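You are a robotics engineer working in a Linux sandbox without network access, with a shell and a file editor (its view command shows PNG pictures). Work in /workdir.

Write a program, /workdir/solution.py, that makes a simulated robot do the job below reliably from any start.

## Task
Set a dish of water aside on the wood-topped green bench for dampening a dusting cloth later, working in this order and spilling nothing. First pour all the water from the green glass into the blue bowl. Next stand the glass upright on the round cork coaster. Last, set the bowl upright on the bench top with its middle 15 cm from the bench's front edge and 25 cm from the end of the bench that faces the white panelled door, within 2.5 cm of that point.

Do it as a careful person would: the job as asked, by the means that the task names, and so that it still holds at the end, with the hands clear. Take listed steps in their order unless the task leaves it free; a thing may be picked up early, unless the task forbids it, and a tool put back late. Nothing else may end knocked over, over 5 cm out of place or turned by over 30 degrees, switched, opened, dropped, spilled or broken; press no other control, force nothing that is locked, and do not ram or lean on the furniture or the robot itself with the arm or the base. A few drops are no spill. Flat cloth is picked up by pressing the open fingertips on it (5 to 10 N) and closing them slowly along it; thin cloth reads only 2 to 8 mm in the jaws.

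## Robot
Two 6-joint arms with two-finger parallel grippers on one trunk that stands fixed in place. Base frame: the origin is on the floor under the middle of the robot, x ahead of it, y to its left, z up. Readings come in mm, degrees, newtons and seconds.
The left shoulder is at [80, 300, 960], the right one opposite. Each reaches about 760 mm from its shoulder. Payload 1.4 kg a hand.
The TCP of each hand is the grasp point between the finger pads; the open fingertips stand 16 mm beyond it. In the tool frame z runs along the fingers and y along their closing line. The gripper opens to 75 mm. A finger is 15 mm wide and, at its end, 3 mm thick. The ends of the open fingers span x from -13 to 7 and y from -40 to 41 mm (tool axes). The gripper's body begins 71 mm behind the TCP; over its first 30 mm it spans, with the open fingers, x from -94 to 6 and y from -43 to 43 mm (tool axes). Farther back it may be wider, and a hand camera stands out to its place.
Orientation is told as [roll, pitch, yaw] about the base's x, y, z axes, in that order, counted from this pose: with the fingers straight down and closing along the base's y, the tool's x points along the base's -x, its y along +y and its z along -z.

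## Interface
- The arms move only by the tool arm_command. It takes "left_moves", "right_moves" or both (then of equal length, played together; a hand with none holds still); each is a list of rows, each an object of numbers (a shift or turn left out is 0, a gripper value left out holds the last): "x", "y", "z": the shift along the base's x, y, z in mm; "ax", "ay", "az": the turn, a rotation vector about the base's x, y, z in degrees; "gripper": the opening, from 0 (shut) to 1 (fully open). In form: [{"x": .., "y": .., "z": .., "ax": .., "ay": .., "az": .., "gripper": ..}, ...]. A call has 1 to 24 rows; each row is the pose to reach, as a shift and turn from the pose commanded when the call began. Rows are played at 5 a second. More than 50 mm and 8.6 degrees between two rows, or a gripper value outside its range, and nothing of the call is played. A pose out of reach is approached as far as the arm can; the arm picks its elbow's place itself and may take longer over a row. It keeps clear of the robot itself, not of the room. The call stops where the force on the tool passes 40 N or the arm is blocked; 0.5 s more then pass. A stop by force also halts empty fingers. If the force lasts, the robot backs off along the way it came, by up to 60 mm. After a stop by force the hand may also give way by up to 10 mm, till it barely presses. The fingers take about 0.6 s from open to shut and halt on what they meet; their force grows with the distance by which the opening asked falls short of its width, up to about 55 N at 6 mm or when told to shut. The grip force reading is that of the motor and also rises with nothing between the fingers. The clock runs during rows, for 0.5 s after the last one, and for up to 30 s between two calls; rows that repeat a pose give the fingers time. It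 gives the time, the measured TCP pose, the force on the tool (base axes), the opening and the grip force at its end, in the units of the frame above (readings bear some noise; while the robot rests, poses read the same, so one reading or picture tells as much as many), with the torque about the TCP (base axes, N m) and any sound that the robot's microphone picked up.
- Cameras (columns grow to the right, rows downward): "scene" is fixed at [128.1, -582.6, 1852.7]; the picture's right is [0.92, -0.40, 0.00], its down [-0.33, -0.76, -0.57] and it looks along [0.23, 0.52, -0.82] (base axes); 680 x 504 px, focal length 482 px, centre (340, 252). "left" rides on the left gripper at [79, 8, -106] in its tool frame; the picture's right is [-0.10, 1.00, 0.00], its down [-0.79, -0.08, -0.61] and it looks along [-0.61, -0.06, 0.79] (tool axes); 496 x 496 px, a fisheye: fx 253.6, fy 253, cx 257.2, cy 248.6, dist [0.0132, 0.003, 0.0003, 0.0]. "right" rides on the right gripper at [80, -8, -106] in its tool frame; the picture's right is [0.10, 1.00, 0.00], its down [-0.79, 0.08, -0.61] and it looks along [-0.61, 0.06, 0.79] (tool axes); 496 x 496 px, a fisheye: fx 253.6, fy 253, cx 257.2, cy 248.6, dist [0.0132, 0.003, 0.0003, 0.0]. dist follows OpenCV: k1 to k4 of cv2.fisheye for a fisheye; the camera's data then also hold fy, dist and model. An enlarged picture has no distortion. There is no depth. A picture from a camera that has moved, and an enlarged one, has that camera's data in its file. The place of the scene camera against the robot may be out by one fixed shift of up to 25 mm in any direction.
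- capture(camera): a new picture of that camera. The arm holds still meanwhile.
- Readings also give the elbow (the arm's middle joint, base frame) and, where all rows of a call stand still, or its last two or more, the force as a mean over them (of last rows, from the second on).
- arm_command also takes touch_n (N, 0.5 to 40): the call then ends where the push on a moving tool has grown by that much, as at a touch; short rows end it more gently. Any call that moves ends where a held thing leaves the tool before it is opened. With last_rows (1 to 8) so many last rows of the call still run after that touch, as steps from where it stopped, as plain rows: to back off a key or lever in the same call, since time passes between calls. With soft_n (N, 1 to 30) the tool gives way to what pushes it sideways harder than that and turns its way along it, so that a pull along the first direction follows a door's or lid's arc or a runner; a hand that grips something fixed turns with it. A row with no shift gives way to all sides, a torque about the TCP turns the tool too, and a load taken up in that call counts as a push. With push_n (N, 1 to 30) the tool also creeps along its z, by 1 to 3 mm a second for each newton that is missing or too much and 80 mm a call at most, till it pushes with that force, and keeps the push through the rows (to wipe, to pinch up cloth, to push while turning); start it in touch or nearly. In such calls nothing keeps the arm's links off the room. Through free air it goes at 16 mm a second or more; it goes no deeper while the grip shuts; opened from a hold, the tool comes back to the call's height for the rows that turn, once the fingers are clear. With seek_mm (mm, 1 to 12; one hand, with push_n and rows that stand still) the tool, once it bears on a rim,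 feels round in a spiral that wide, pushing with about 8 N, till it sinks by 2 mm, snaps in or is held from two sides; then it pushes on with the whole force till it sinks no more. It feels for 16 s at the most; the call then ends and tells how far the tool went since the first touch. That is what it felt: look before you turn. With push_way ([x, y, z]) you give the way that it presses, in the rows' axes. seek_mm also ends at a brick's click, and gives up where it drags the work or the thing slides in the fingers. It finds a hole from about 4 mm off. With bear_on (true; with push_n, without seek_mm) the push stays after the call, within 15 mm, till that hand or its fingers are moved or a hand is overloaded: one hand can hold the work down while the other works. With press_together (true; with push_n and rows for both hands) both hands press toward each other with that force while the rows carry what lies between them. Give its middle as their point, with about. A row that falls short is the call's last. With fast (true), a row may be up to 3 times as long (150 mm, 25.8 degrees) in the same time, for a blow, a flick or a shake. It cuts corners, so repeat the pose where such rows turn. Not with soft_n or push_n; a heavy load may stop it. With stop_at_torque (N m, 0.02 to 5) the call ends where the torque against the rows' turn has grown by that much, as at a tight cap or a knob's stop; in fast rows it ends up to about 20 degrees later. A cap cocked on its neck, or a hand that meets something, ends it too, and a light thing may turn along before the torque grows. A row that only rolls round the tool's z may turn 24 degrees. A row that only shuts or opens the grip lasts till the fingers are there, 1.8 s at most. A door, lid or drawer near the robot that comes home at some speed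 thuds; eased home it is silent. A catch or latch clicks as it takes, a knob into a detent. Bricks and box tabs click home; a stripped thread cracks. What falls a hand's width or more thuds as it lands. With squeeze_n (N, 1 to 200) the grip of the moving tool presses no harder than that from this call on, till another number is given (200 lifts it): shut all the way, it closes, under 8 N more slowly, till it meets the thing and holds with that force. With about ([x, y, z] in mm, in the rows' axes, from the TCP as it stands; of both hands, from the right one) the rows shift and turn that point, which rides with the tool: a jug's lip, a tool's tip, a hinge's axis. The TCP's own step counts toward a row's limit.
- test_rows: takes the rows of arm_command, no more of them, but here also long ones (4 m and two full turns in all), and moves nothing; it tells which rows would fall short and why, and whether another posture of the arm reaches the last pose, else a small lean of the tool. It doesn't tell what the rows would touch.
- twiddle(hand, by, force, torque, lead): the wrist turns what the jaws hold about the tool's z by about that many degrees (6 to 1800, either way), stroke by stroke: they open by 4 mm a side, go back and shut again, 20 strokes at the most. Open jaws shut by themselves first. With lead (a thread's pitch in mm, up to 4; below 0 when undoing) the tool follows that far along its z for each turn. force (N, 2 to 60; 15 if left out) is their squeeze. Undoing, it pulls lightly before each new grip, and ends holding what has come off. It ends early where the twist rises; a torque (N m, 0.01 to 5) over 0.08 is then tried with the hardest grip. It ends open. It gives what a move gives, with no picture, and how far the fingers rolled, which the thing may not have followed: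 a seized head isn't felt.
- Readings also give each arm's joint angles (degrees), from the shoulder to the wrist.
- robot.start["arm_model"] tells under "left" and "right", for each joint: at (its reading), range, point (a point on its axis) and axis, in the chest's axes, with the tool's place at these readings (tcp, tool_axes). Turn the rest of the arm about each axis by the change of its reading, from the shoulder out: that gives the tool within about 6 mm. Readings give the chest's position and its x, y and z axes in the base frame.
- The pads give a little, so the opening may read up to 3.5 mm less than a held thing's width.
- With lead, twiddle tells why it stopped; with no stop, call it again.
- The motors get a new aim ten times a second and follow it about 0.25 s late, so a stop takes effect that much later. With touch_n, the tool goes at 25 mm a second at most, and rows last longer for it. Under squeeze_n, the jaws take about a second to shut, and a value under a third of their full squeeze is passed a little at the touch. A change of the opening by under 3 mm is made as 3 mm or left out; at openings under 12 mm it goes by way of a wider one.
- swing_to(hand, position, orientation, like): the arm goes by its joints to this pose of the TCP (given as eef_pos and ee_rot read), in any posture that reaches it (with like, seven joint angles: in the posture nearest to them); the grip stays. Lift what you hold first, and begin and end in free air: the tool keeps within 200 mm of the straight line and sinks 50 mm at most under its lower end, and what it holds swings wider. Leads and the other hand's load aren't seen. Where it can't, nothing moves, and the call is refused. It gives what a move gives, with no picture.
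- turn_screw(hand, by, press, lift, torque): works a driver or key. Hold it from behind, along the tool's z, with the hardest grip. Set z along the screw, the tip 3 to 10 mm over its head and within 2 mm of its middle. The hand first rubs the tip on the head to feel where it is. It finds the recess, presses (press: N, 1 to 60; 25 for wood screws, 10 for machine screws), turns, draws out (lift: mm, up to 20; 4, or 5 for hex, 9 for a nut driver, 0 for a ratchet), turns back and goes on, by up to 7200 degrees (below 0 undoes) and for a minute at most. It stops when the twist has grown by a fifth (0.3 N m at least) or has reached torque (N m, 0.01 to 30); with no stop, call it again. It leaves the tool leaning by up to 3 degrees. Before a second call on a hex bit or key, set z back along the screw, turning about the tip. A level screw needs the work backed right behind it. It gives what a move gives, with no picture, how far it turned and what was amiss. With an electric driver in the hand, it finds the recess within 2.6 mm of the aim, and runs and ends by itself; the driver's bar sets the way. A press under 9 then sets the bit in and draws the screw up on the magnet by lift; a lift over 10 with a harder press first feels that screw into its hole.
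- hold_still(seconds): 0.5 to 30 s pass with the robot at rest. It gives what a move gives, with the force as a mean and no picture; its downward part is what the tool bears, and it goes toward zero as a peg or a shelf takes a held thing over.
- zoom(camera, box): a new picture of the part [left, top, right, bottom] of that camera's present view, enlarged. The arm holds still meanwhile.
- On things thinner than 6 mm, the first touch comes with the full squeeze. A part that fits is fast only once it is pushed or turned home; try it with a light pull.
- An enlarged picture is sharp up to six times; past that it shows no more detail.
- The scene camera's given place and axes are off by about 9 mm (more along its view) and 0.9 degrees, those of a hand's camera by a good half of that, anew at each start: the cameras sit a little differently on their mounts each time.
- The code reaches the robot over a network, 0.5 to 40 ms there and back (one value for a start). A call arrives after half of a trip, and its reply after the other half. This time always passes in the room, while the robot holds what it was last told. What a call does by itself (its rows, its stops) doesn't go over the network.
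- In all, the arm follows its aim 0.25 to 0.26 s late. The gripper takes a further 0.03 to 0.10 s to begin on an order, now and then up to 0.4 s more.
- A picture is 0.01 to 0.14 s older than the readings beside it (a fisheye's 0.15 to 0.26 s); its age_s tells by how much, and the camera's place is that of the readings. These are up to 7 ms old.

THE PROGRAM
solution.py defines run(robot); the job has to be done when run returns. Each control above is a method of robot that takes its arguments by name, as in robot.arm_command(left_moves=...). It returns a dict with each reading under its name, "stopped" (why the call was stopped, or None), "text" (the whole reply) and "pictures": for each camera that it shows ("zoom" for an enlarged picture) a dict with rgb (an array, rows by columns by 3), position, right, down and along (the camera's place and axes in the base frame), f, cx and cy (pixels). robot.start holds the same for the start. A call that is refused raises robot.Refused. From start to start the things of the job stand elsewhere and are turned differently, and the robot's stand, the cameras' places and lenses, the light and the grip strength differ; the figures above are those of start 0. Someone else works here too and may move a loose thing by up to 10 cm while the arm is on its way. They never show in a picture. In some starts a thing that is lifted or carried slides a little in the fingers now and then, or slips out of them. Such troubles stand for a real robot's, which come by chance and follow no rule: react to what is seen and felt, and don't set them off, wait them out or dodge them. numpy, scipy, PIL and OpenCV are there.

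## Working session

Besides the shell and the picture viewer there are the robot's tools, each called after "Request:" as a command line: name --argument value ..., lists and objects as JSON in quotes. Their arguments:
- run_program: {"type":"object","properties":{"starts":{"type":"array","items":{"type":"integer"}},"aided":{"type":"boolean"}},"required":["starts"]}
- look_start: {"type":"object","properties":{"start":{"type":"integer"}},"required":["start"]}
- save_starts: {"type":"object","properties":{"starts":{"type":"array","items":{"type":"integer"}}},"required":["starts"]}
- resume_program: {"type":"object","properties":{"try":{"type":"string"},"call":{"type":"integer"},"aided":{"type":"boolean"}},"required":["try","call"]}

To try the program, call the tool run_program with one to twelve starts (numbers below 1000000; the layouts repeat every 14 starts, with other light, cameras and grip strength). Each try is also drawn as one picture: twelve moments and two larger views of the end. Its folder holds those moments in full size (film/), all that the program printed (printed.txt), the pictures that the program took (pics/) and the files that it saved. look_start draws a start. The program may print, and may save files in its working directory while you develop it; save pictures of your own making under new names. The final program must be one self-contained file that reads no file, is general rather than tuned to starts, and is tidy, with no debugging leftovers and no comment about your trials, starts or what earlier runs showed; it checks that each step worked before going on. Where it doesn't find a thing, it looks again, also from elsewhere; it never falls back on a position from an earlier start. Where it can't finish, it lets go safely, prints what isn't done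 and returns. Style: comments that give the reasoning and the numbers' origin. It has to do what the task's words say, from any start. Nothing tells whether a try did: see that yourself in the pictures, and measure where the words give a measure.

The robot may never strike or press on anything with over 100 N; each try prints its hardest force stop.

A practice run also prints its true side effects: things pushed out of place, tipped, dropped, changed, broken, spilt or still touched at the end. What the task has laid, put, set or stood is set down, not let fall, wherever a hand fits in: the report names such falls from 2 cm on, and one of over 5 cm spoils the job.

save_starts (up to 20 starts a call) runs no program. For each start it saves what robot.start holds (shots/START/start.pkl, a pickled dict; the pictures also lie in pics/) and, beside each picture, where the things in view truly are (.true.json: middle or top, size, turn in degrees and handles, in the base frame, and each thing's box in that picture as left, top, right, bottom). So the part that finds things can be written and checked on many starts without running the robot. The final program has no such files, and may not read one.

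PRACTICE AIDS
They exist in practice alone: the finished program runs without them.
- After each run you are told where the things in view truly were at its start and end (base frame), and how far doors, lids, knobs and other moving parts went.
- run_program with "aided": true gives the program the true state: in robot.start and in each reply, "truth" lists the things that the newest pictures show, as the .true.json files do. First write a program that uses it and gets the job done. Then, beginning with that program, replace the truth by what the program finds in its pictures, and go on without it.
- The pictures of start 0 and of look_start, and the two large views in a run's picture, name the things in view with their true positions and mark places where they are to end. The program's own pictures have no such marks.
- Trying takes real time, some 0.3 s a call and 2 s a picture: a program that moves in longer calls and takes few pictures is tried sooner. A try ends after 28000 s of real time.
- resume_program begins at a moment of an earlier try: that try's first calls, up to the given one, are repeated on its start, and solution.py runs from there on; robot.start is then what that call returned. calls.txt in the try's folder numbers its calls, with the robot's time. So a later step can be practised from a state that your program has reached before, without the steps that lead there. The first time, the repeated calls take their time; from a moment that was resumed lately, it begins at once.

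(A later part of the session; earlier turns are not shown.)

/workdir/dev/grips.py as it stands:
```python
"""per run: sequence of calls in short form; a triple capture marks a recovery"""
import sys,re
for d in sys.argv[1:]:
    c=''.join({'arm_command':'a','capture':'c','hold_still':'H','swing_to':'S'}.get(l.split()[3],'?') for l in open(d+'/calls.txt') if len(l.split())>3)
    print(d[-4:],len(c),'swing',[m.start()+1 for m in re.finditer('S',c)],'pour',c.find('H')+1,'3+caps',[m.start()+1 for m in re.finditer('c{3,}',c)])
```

View /workdir/tmp/s4008.png

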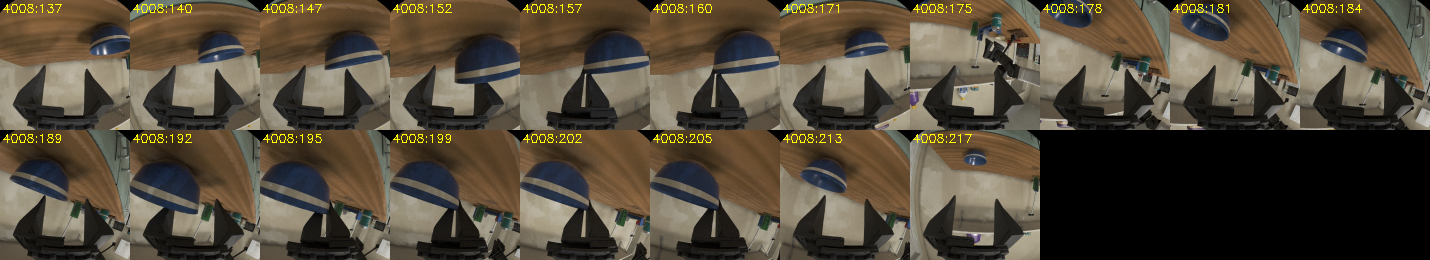

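Request:
run_program --starts '[4005,4009,4011,4013,4003,4050,4029,4021,4020,4016,4019,4023]'

```text
start 4005: the program ran to its end; ended at 250 s after 139 calls; force stops 0; side effects: none; picture: runs/035_start4005/film.png
truly, at the start (base frame, mm): water glass middle [691.0, 61.0, 965.0], turned -132.0 degrees; stoneware bowl middle [543.0, -2.0, 931.0], turned 98.0 degrees; cork coaster middle [559.0, 257.0, 903.0], turned -109.0 degrees; utility bench top top [767.0, 380.0, 900.0], turned -90.0 degrees; empty can middle [542.0, 390.0, 961.0], turned -110.0 degrees; utility bench nut cupboard door middle [489.0, 379.0, 475.0], turned to 0.0 degrees (shut 0.0, open 100.0); utility bench cleaning cupboard door middle [489.0, -180.0, 475.0], turned to 0.0 degrees (shut 0.0, open 100.0)
truly, at the end (base frame, mm): water glass middle [558.0, 258.0, 971.0], turned -102.0 degrees; stoneware bowl middle [629.0, -228.0, 931.0], turned 56.0 degrees; cork coaster middle [559.0, 257.0, 903.0], turned -109.0 degrees; utility bench top top [767.0, 380.0, 900.0], turned -90.0 degrees; empty can middle [542.0, 390.0, 961.0], turned -110.0 degrees
truly, parts that move: utility bench nut cupboard door turns from 0 (shut) to 100 (open) degrees: 0 at the start, 0 to 0 on the way, 0 at the end; utility bench cleaning cupboard door turns from 0 (shut) to 100 (open) degrees: 0 at the start, 0 to 0 on the way, 0 at the end; can press ram slides from -1 (shut) to 107 (open) mm: -0 at the start, -0 to -0 on the way, -0 at the end
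Done: the water is in the bowl, the glass on the coaster and the bowl at its place.

start 4009: the program ran to its end; ended at 223 s after 125 calls; force stops 0; side effects: none; picture: runs/035_start4009/film.png
truly, at the start (base frame, mm): water glass middle [441.0, 124.0, 965.0], turned 122.0 degrees; stoneware bowl middle [448.0, -25.0, 931.0], turned -8.0 degrees; cork coaster middle [596.0, 338.0, 903.0], turned 148.0 degrees; utility bench top top [617.0, 380.0, 900.0], turned -90.0 degrees; empty can middle [377.0, 390.0, 961.0], turned -110.0 degrees
truly, at the end (base frame, mm): water glass middle [601.0, 341.0, 971.0], turned 153.0 degrees; stoneware bowl middle [482.0, -227.0, 931.0], turned -30.0 degrees; cork coaster middle [596.0, 338.0, 903.0], turned 148.0 degrees; utility bench top top [617.0, 380.0, 900.0], turned -90.0 degrees; empty can middle [377.0, 390.0, 961.0], turned -110.0 degrees; can press ram middle [724.0, 550.0, 957.0], slid to -0.0 (shut -1.0, open 107.0); can press lever middle [820.0, 550.0, 1246.0], turned to -0.0 degrees (shut 0.0, open 80.0)
truly, parts that move: can press ram slides from -1 (shut) to 107 (open) mm: -0 at the start, -0 to -0 on the way, -0 at the end; can press lever turns from 0 (shut) to 80 (open) degrees: -0 at the start, -0 to -0 on the way, -0 at the end
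Done: the water is in the bowl, the glass on the coaster and the bowl at its place.

start 4011: the program ran to its end; ended at 247 s after 133 calls; force stops 0; side effects: none; picture: runs/035_start4011/film.png
truly, at the start (base frame, mm): water glass middle [439.0, 242.0, 965.0], turned 105.0 degrees; stoneware bowl middle [446.0, -119.0, 931.0], turned 142.0 degrees; cork coaster middle [611.0, 170.0, 903.0], turned 161.0 degrees; utility bench top top [617.0, 380.0, 900.0], turned -90.0 degrees; empty can middle [450.0, 444.0, 961.0], turned -110.0 degrees
truly, at the end (base frame, mm): water glass middle [617.0, 170.0, 971.0], turned 96.0 degrees; stoneware bowl middle [479.0, -227.0, 931.0], turned 123.0 degrees; cork coaster middle [611.0, 170.0, 903.0], turned 161.0 degrees; utility bench top top [617.0, 380.0, 900.0], turned -90.0 degrees; empty can middle [450.0, 444.0, 961.0], turned -110.0 degrees; can press ram middle [724.0, 550.0, 957.0], slid to -0.0 (shut -1.0, open 107.0)
truly, parts that move: can press ram slides from -1 (shut) to 107 (open) mm: -0 at the start, -0 to -0 on the way, -0 at the end
Done: the water is in the bowl, the glass on the coaster and the bowl at its place.

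start 4013: the program ran to its end; ended at 240 s after 134 calls; force stops 0; side effects: none; picture: runs/035_start4013/film.png
truly, at the start (base frame, mm): water glass middle [510.0, 307.0, 965.0], turned -42.0 degrees; stoneware bowl middle [454.0, 151.0, 931.0], turned 165.0 degrees; cork coaster middle [698.0, 429.0, 903.0], turned 149.0 degrees; utility bench top top [667.0, 480.0, 900.0], turned -90.0 degrees; empty can middle [500.0, 568.0, 961.0], turned -110.0 degrees
truly, at the end (base frame, mm): water glass middle [699.0, 431.0, 971.0], turned -21.0 degrees; stoneware bowl middle [526.0, -128.0, 931.0], turned 125.0 degrees; cork coaster middle [698.0, 429.0, 903.0], turned 149.0 degrees; utility bench top top [667.0, 480.0, 900.0], turned -90.0 degrees; empty can middle [500.0, 568.0, 961.0], turned -110.0 degrees; can press ram middle [774.0, 650.0, 957.0], slid to -0.0 (shut -1.0, open 107.0); can press lever middle [870.0, 650.0, 1246.0], turned to -0.0 degrees (shut 0.0, open 80.0)
truly, parts that move: can press ram slides from -1 (shut) to 107 (open) mm: -0 at the start, -0 to -0 on the way, -0 at the end; can press lever turns from 0 (shut) to 80 (open) degrees: -0 at the start, -0 to -0 on the way, -0 at the end
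Done: the water is in the bowl, the glass on the coaster and the bowl at its place.

start 4003: the program ran to its end; ended at 235 s after 128 calls; force stops 0; side effects: none; picture: runs/035_start4003/film.png
truly, at the start (base frame, mm): water glass middle [388.0, 299.0, 965.0], turned 165.0 degrees; stoneware bowl middle [483.0, 55.0, 931.0], turned 102.0 degrees; cork coaster middle [630.0, 332.0, 903.0], turned 109.0 degrees; utility bench top top [617.0, 380.0, 900.0], turned -90.0 degrees; empty can middle [450.0, 530.0, 961.0], turned -110.0 degrees; pecan middle [431.0, 765.0, 913.0], turned -99.0 degrees; pecan middle [468.0, 761.0, 913.0], turned -90.0 degrees; pecan middle [506.0, 763.0, 913.0], turned -95.0 degrees; pecan middle [431.0, 822.0, 913.0], turned -92.0 degrees; pecan middle [473.0, 821.0, 913.0], turned -82.0 degrees
truly, at the end (base frame, mm): water glass middle [634.0, 331.0, 971.0], turned 165.0 degrees; stoneware bowl middle [478.0, -229.0, 931.0], turned 72.0 degrees; cork coaster middle [630.0, 332.0, 903.0], turned 109.0 degrees; utility bench top top [617.0, 380.0, 900.0], turned -90.0 degrees; empty can middle [450.0, 530.0, 961.0], turned -110.0 degrees; can press ram middle [724.0, 550.0, 957.0], slid to -0.0 (shut -1.0, open 107.0); pecan middle [506.0, 763.0, 913.0], turned -95.0 degrees
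truly, parts that move: can press ram slides from -1 (shut) to 107 (open) mm: -0 at the start, -0 to -0 on the way, -0 at the end; can press lever turns from 0 (shut) to 80 (open) degrees: -0 at the start, -0 to -0 on the way, -0 at the end
Done: the water is in the bowl, the glass on the coaster and the bowl at its place.

start 4050: the program ran to its end; ended at 269 s after 150 calls; force stops 0; side effects: none; picture: runs/035_start4050/film.png
truly, at the start (base frame, mm): water glass middle [678.0, 111.0, 965.0], turned 96.0 degrees; stoneware bowl middle [576.0, -154.0, 931.0], turned -163.0 degrees; cork coaster middle [814.0, 300.0, 903.0], turned 35.0 degrees; utility bench top top [767.0, 280.0, 900.0], turned -90.0 degrees; empty can middle [600.0, 340.0, 961.0], turned -110.0 degrees; pecan middle [581.0, 665.0, 913.0], turned -99.0 degrees; utility bench cleaning cupboard door middle [489.0, -280.0, 475.0], turned to 0.0 degrees (shut 0.0, open 100.0); utility bench nut cupboard door middle [489.0, 279.0, 475.0], turned to 0.0 degrees (shut 0.0, open 100.0); pecan middle [618.0, 661.0, 913.0], turned -90.0 degrees; pecan middle [656.0, 663.0, 913.0], turned -95.0 degrees
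truly, at the end (base frame, mm): water glass middle [814.0, 300.0, 971.0], turned 136.0 degrees; stoneware bowl middle [629.0, -328.0, 931.0], turned 177.0 degrees; cork coaster middle [814.0, 300.0, 903.0], turned 35.0 degrees; utility bench top top [767.0, 280.0, 900.0], turned -90.0 degrees; empty can middle [600.0, 340.0, 961.0], turned -110.0 degrees; can press ram middle [874.0, 450.0, 957.0], slid to -0.0 (shut -1.0, open 107.0); can press lever middle [970.0, 450.0, 1246.0], turned to -0.0 degrees (shut 0.0, open 80.0); pecan middle [656.0, 663.0, 913.0], turned -95.0 degrees; pecan middle [685.0, 665.0, 913.0], turned -94.0 degrees
truly, parts that move: utility bench cleaning cupboard door turns from 0 (shut) to 100 (open) degrees: 0 at the start, 0 to 0 on the way, 0 at the end; utility bench nut cupboard door turns from 0 (shut) to 100 (open) degrees: 0 at the start, 0 to 0 on the way, 0 at the end; can press ram slides from -1 (shut) to 107 (open) mm: -0 at the start, -0 to -0 on the way, -0 at the end; can press lever turns from 0 (shut) to 80 (open) degrees: -0 at the start, -0 to -0 on the way, -0 at the end
Done: the water is in the bowl, the glass on the coaster and the bowl at its place.

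start 4029: the program ran to its end; ended at 250 s after 140 calls; force stops 0; side effects: none; picture: runs/035_start4029/film.png
truly, at the start (base frame, mm): water glass middle [676.0, 105.0, 965.0], turned -14.0 degrees; stoneware bowl middle [540.0, -113.0, 931.0], turned 93.0 degrees; cork coaster middle [808.0, 206.0, 903.0], turned 40.0 degrees; utility bench top top [767.0, 380.0, 900.0], turned -90.0 degrees; empty can middle [600.0, 307.0, 961.0], turned -110.0 degrees; utility bench nut cupboard door middle [489.0, 379.0, 475.0], turned to 0.0 degrees (shut 0.0, open 100.0); utility bench cleaning cupboard door middle [489.0, -180.0, 475.0], turned to 0.0 degrees (shut 0.0, open 100.0)
truly, at the end (base frame, mm): water glass middle [803.0, 207.0, 971.0], turned 16.0 degrees; stoneware bowl middle [626.0, -229.0, 931.0], turned 65.0 degrees; cork coaster middle [808.0, 206.0, 903.0], turned 40.0 degrees; utility bench top top [767.0, 380.0, 900.0], turned -90.0 degrees; empty can middle [600.0, 307.0, 961.0], turned -110.0 degrees
truly, parts that move: utility bench nut cupboard door turns from 0 (shut) to 100 (open) degrees: 0 at the start, 0 to 0 on the way, 0 at the end; utility bench cleaning cupboard door turns from 0 (shut) to 100 (open) degrees: 0 at the start, 0 to 0 on the way, 0 at the end; can press ram slides from -1 (shut) to 107 (open) mm: -0 at the start, -0 to -0 on the way, -0 at the end; can press lever turns from 0 (shut) to 80 (open) degrees: -0 at the start, -0 to -0 on the way, -0 at the end
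Done: the water is in the bowl, the glass on the coaster and the bowl at its place.

start 4021: the program ran to its end; ended at 295 s after 158 calls; force stops 0; side effects: none; picture: runs/035_start4021/film.png
truly, at the start (base frame, mm): water glass middle [466.0, 451.0, 965.0], turned -56.0 degrees; stoneware bowl middle [499.0, 61.0, 931.0], turned 59.0 degrees; cork coaster middle [749.0, 375.0, 903.0], turned 114.0 degrees; utility bench top top [667.0, 430.0, 900.0], turned -90.0 degrees; empty can middle [500.0, 575.0, 961.0], turned -110.0 degrees; pecan middle [481.0, 815.0, 913.0], turned -99.0 degrees; pecan middle [518.0, 811.0, 913.0], turned -90.0 degrees; pecan middle [481.0, 872.0, 913.0], turned -92.0 degrees; pecan middle [556.0, 813.0, 913.0], turned -95.0 degrees; pecan middle [523.0, 871.0, 913.0], turned -82.0 degrees; pecan middle [585.0, 815.0, 913.0], turned -94.0 degrees; pecan tray middle [540.0, 870.0, 909.0], turned -90.0 degrees; pecan middle [487.0, 924.0, 913.0], turned -90.0 degrees; pecan middle [556.0, 872.0, 913.0], turned -99.0 degrees; pecan middle [520.0, 922.0, 913.0], turned -95.0 degrees; pecan middle [583.0, 868.0, 913.0], turned -90.0 degrees
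truly, at the end (base frame, mm): water glass middle [755.0, 375.0, 971.0], turned -77.0 degrees; stoneware bowl middle [528.0, -178.0, 931.0], turned 38.0 degrees; cork coaster middle [749.0, 375.0, 903.0], turned 114.0 degrees; utility bench top top [667.0, 430.0, 900.0], turned -90.0 degrees; empty can middle [500.0, 575.0, 961.0], turned -110.0 degrees
truly, parts that move: can press ram slides from -1 (shut) to 107 (open) mm: -0 at the start, -0 to -0 on the way, -0 at the end; can press lever turns from 0 (shut) to 80 (open) degrees: -0 at the start, -0 to -0 on the way, -0 at the end
Done: the water is in the bowl, the glass on the coaster and the bowl at its place.

start 4020: the program ran to its end; ended at 245 s after 139 calls; force stops 0; side effects: none; picture: runs/035_start4020/film.png
truly, at the start (base frame, mm): water glass middle [377.0, 123.0, 965.0], turned -107.0 degrees; stoneware bowl middle [445.0, -15.0, 931.0], turned 158.0 degrees; cork coaster middle [614.0, 307.0, 903.0], turned 180.0 degrees; utility bench top top [617.0, 430.0, 900.0], turned -90.0 degrees; empty can middle [450.0, 330.0, 961.0], turned -110.0 degrees
truly, at the end (base frame, mm): water glass middle [621.0, 310.0, 971.0], turned -47.0 degrees; stoneware bowl middle [488.0, -175.0, 931.0], turned 143.0 degrees; cork coaster middle [614.0, 307.0, 903.0], turned 180.0 degrees; utility bench top top [617.0, 430.0, 900.0], turned -90.0 degrees; empty can middle [450.0, 330.0, 961.0], turned -110.0 degrees
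truly, parts that move: can press ram slides from -1 (shut) to 107 (open) mm: -0 at the start, -0 to -0 on the way, -0 at the end; can press lever turns from 0 (shut) to 80 (open) degrees: -0 at the start, -0 to -0 on the way, -0 at the end
Done: the water is in the bowl, the glass on the coaster and the bowl at its place.

start 4016: the program ran to its end; ended at 263 s after 144 calls; force stops 0; side effects: none; picture: runs/035_start4016/film.png
truly, at the start (base frame, mm): water glass middle [512.0, 271.0, 965.0], turned -87.0 degrees; stoneware bowl middle [613.0, -19.0, 931.0], turned 44.0 degrees; cork coaster middle [784.0, 256.0, 903.0], turned -26.0 degrees; utility bench top top [767.0, 380.0, 900.0], turned -90.0 degrees; empty can middle [600.0, 485.0, 961.0], turned -110.0 degrees; utility bench cleaning cupboard door middle [489.0, -180.0, 475.0], turned to 0.0 degrees (shut 0.0, open 100.0)
truly, at the end (base frame, mm): water glass middle [784.0, 254.0, 971.0], turned -97.0 degrees; stoneware bowl middle [632.0, -228.0, 931.0], turned 24.0 degrees; cork coaster middle [784.0, 256.0, 903.0], turned -26.0 degrees; utility bench top top [767.0, 380.0, 900.0], turned -90.0 degrees; empty can middle [600.0, 485.0, 961.0], turned -110.0 degrees; can press ram middle [874.0, 550.0, 957.0], slid to -0.0 (shut -1.0, open 107.0)
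truly, parts that move: utility bench cleaning cupboard door turns from 0 (shut) to 100 (open) degrees: 0 at the start, 0 to 0 on the way, 0 at the end; can press ram slides from -1 (shut) to 107 (open) mm: -0 at the start, -0 to -0 on the way, -0 at the end; can press lever turns from 0 (shut) to 80 (open) degrees: -0 at the start, -0 to -0 on the way, -0 at the end
Done: the water is in the bowl, the glass on the coaster and the bowl at its place.

start 4019: the program ran to its end; ended at 246 s after 130 calls; force stops 0; side effects: none; picture: runs/035_start4019/film.png
truly, at the start (base frame, mm): water glass middle [691.0, 61.0, 965.0], turned -132.0 degrees; stoneware bowl middle [543.0, -2.0, 931.0], turned 98.0 degrees; cork coaster middle [559.0, 257.0, 903.0], turned -109.0 degrees; utility bench top top [767.0, 380.0, 900.0], turned -90.0 degrees; empty can middle [542.0, 390.0, 961.0], turned -110.0 degrees; utility bench nut cupboard door middle [489.0, 379.0, 475.0], turned to 0.0 degrees (shut 0.0, open 100.0); utility bench cleaning cupboard door middle [489.0, -180.0, 475.0], turned to 0.0 degrees (shut 0.0, open 100.0)
truly, at the end (base frame, mm): water glass middle [561.0, 258.0, 971.0], turned -101.0 degrees; stoneware bowl middle [630.0, -230.0, 931.0], turned 59.0 degrees; cork coaster middle [559.0, 257.0, 903.0], turned -109.0 degrees; utility bench top top [767.0, 380.0, 900.0], turned -90.0 degrees; empty can middle [542.0, 390.0, 961.0], turned -110.0 degrees
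truly, parts that move: utility bench nut cupboard door turns from 0 (shut) to 100 (open) degrees: 0 at the start, 0 to 0 on the way, 0 at the end; utility bench cleaning cupboard door turns from 0 (shut) to 100 (open) degrees: 0 at the start, 0 to 0 on the way, 0 at the end; can press ram slides from -1 (shut) to 107 (open) mm: -0 at the start, -0 to -0 on the way, -0 at the end
Done: the water is in the bowl, the glass on the coaster and the bowl at its place.

start 4023: the program ran to its end; ended at 230 s after 127 calls; force stops 0; side effects: none; picture: runs/035_start4023/film.png
truly, at the start (base frame, mm): water glass middle [441.0, 124.0, 965.0], turned 122.0 degrees; stoneware bowl middle [448.0, -25.0, 931.0], turned -8.0 degrees; cork coaster middle [596.0, 338.0, 903.0], turned 148.0 degrees; utility bench top top [617.0, 380.0, 900.0], turned -90.0 degrees; empty can middle [377.0, 390.0, 961.0], turned -110.0 degrees
truly, at the end (base frame, mm): water glass middle [600.0, 338.0, 971.0], turned 152.0 degrees; stoneware bowl middle [475.0, -226.0, 931.0], turned -30.0 degrees; cork coaster middle [596.0, 338.0, 903.0], turned 148.0 degrees; utility bench top top [617.0, 380.0, 900.0], turned -90.0 degrees; empty can middle [377.0, 390.0, 961.0], turned -110.0 degrees; can press ram middle [724.0, 550.0, 957.0], slid to -0.0 (shut -1.0, open 107.0); can press lever middle [820.0, 550.0, 1246.0], turned to -0.0 degrees (shut 0.0, open 80.0)
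truly, parts that move: can press ram slides from -1 (shut) to 107 (open) mm: -0 at the start, -0 to -0 on the way, -0 at the end; can press lever turns from 0 (shut) to 80 (open) degrees: -0 at the start, -0 to -0 on the way, -0 at the end
Done: the water is in the bowl, the glass on the coaster and the bowl at its place.
```

```bash
cd /workdir && python3 dev/grips.py runs/035_* && python3 dev/wv.py runs/035_* && cp tmp/a.png tmp/w035.png; cmp solution.py runs/035_start4023/solution.py && cmp solution.py runs/034_start4000/solution.py && echo same; grep -n "open(\|truth\|pickle\|import " solution.py
```

```text
4003 128 swing [] pour 51 3+caps []
4005 139 swing [] pour 56 3+caps []
4009 125 swing [] pour 46 3+caps []
4011 133 swing [] pour 62 3+caps []
4013 134 swing [] pour 50 3+caps []
4016 144 swing [] pour 62 3+caps []
4019 130 swing [] pour 60 3+caps []
4020 139 swing [] pour 54 3+caps []
4021 158 swing [] pour 73 3+caps []
4023 127 swing [] pour 51 3+caps []
4029 140 swing [] pour 59 3+caps []
4050 150 swing [] pour 62 3+caps []
same
8:import math
10:import cv2
11:import numpy as np
12:from numpy.lib.stride_tricks import sliding_window_view
13:from scipy.sparse.csgraph import dijkstra
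14:from scipy.spatial.distance import cdist
15:from scipy.spatial.transform import Rotation
```

View /workdir/tmp/w035.png

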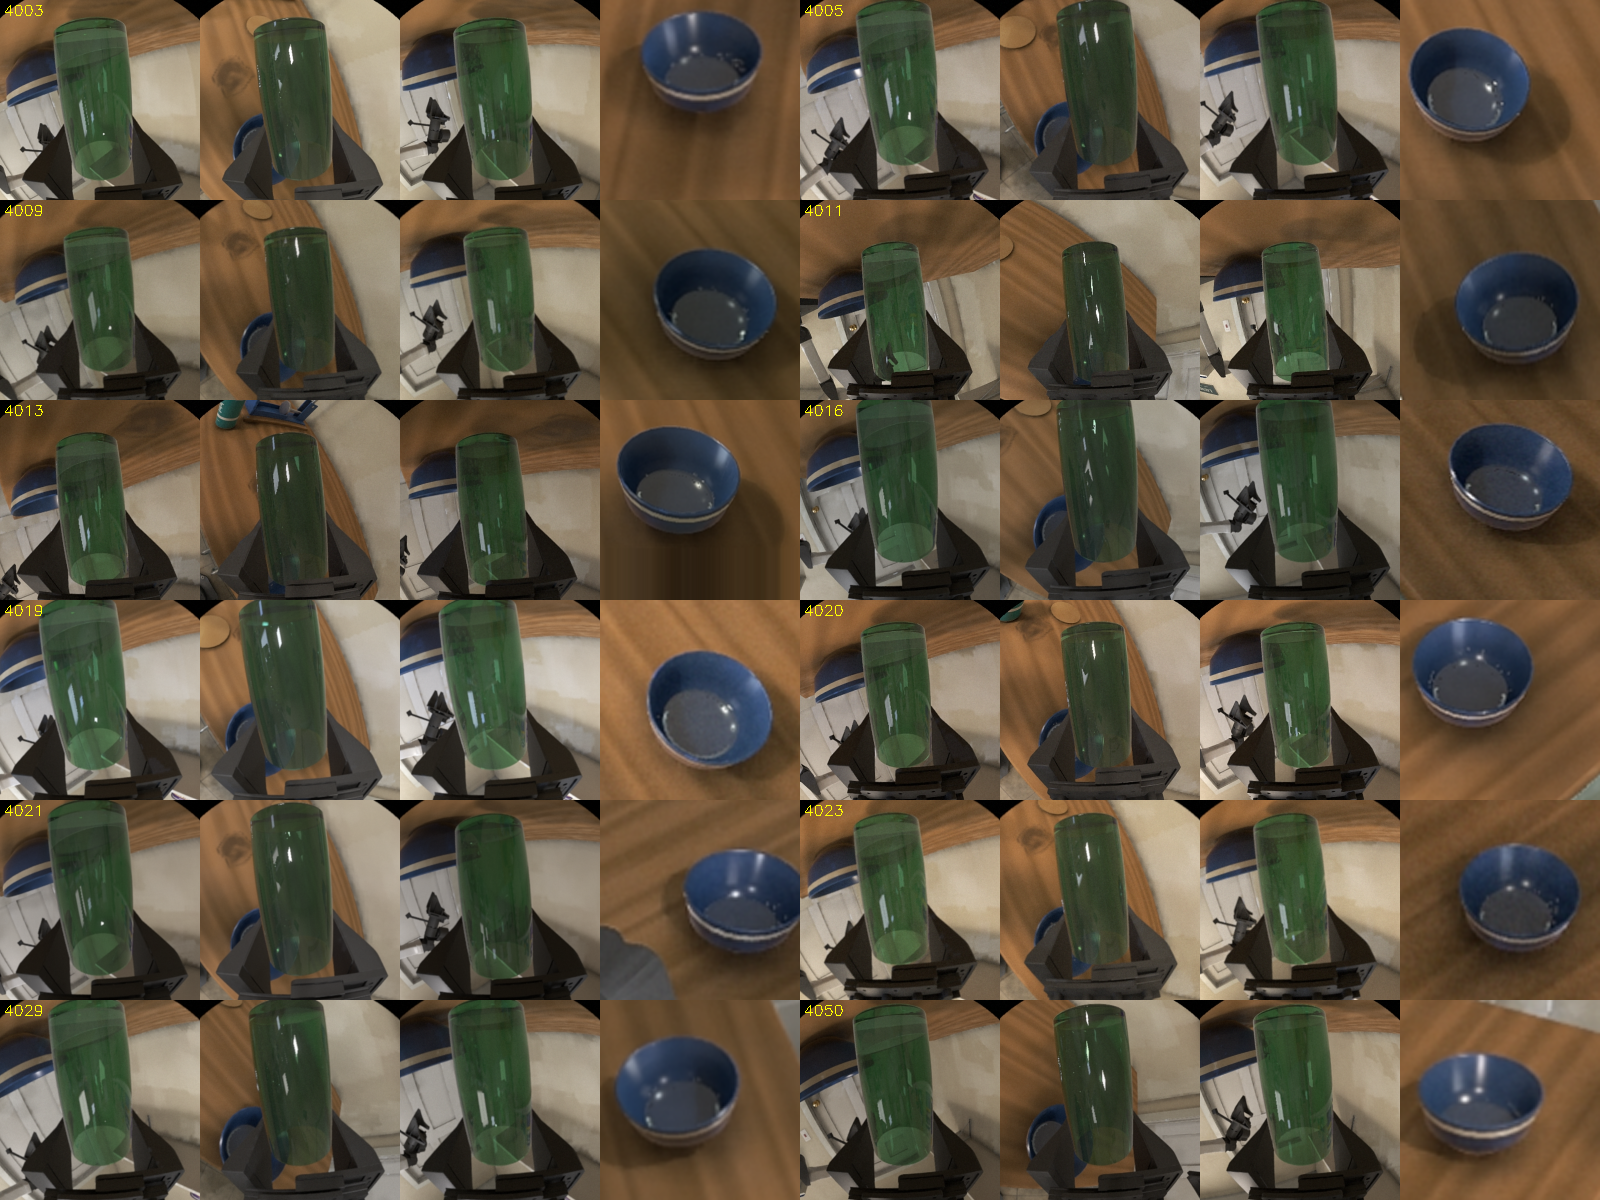

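View /workdir/runs/035_start4020/film.png

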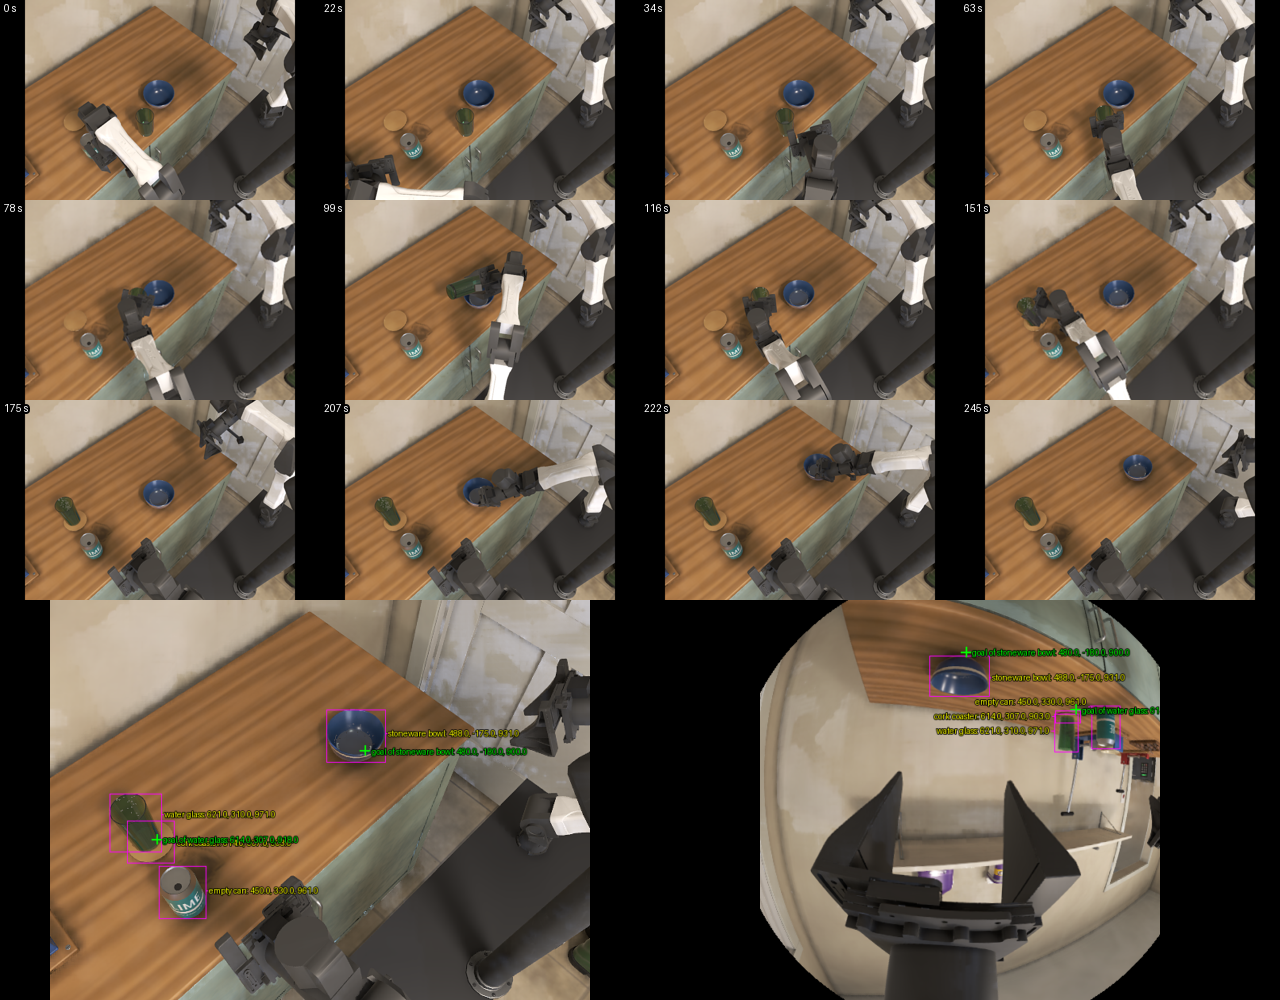

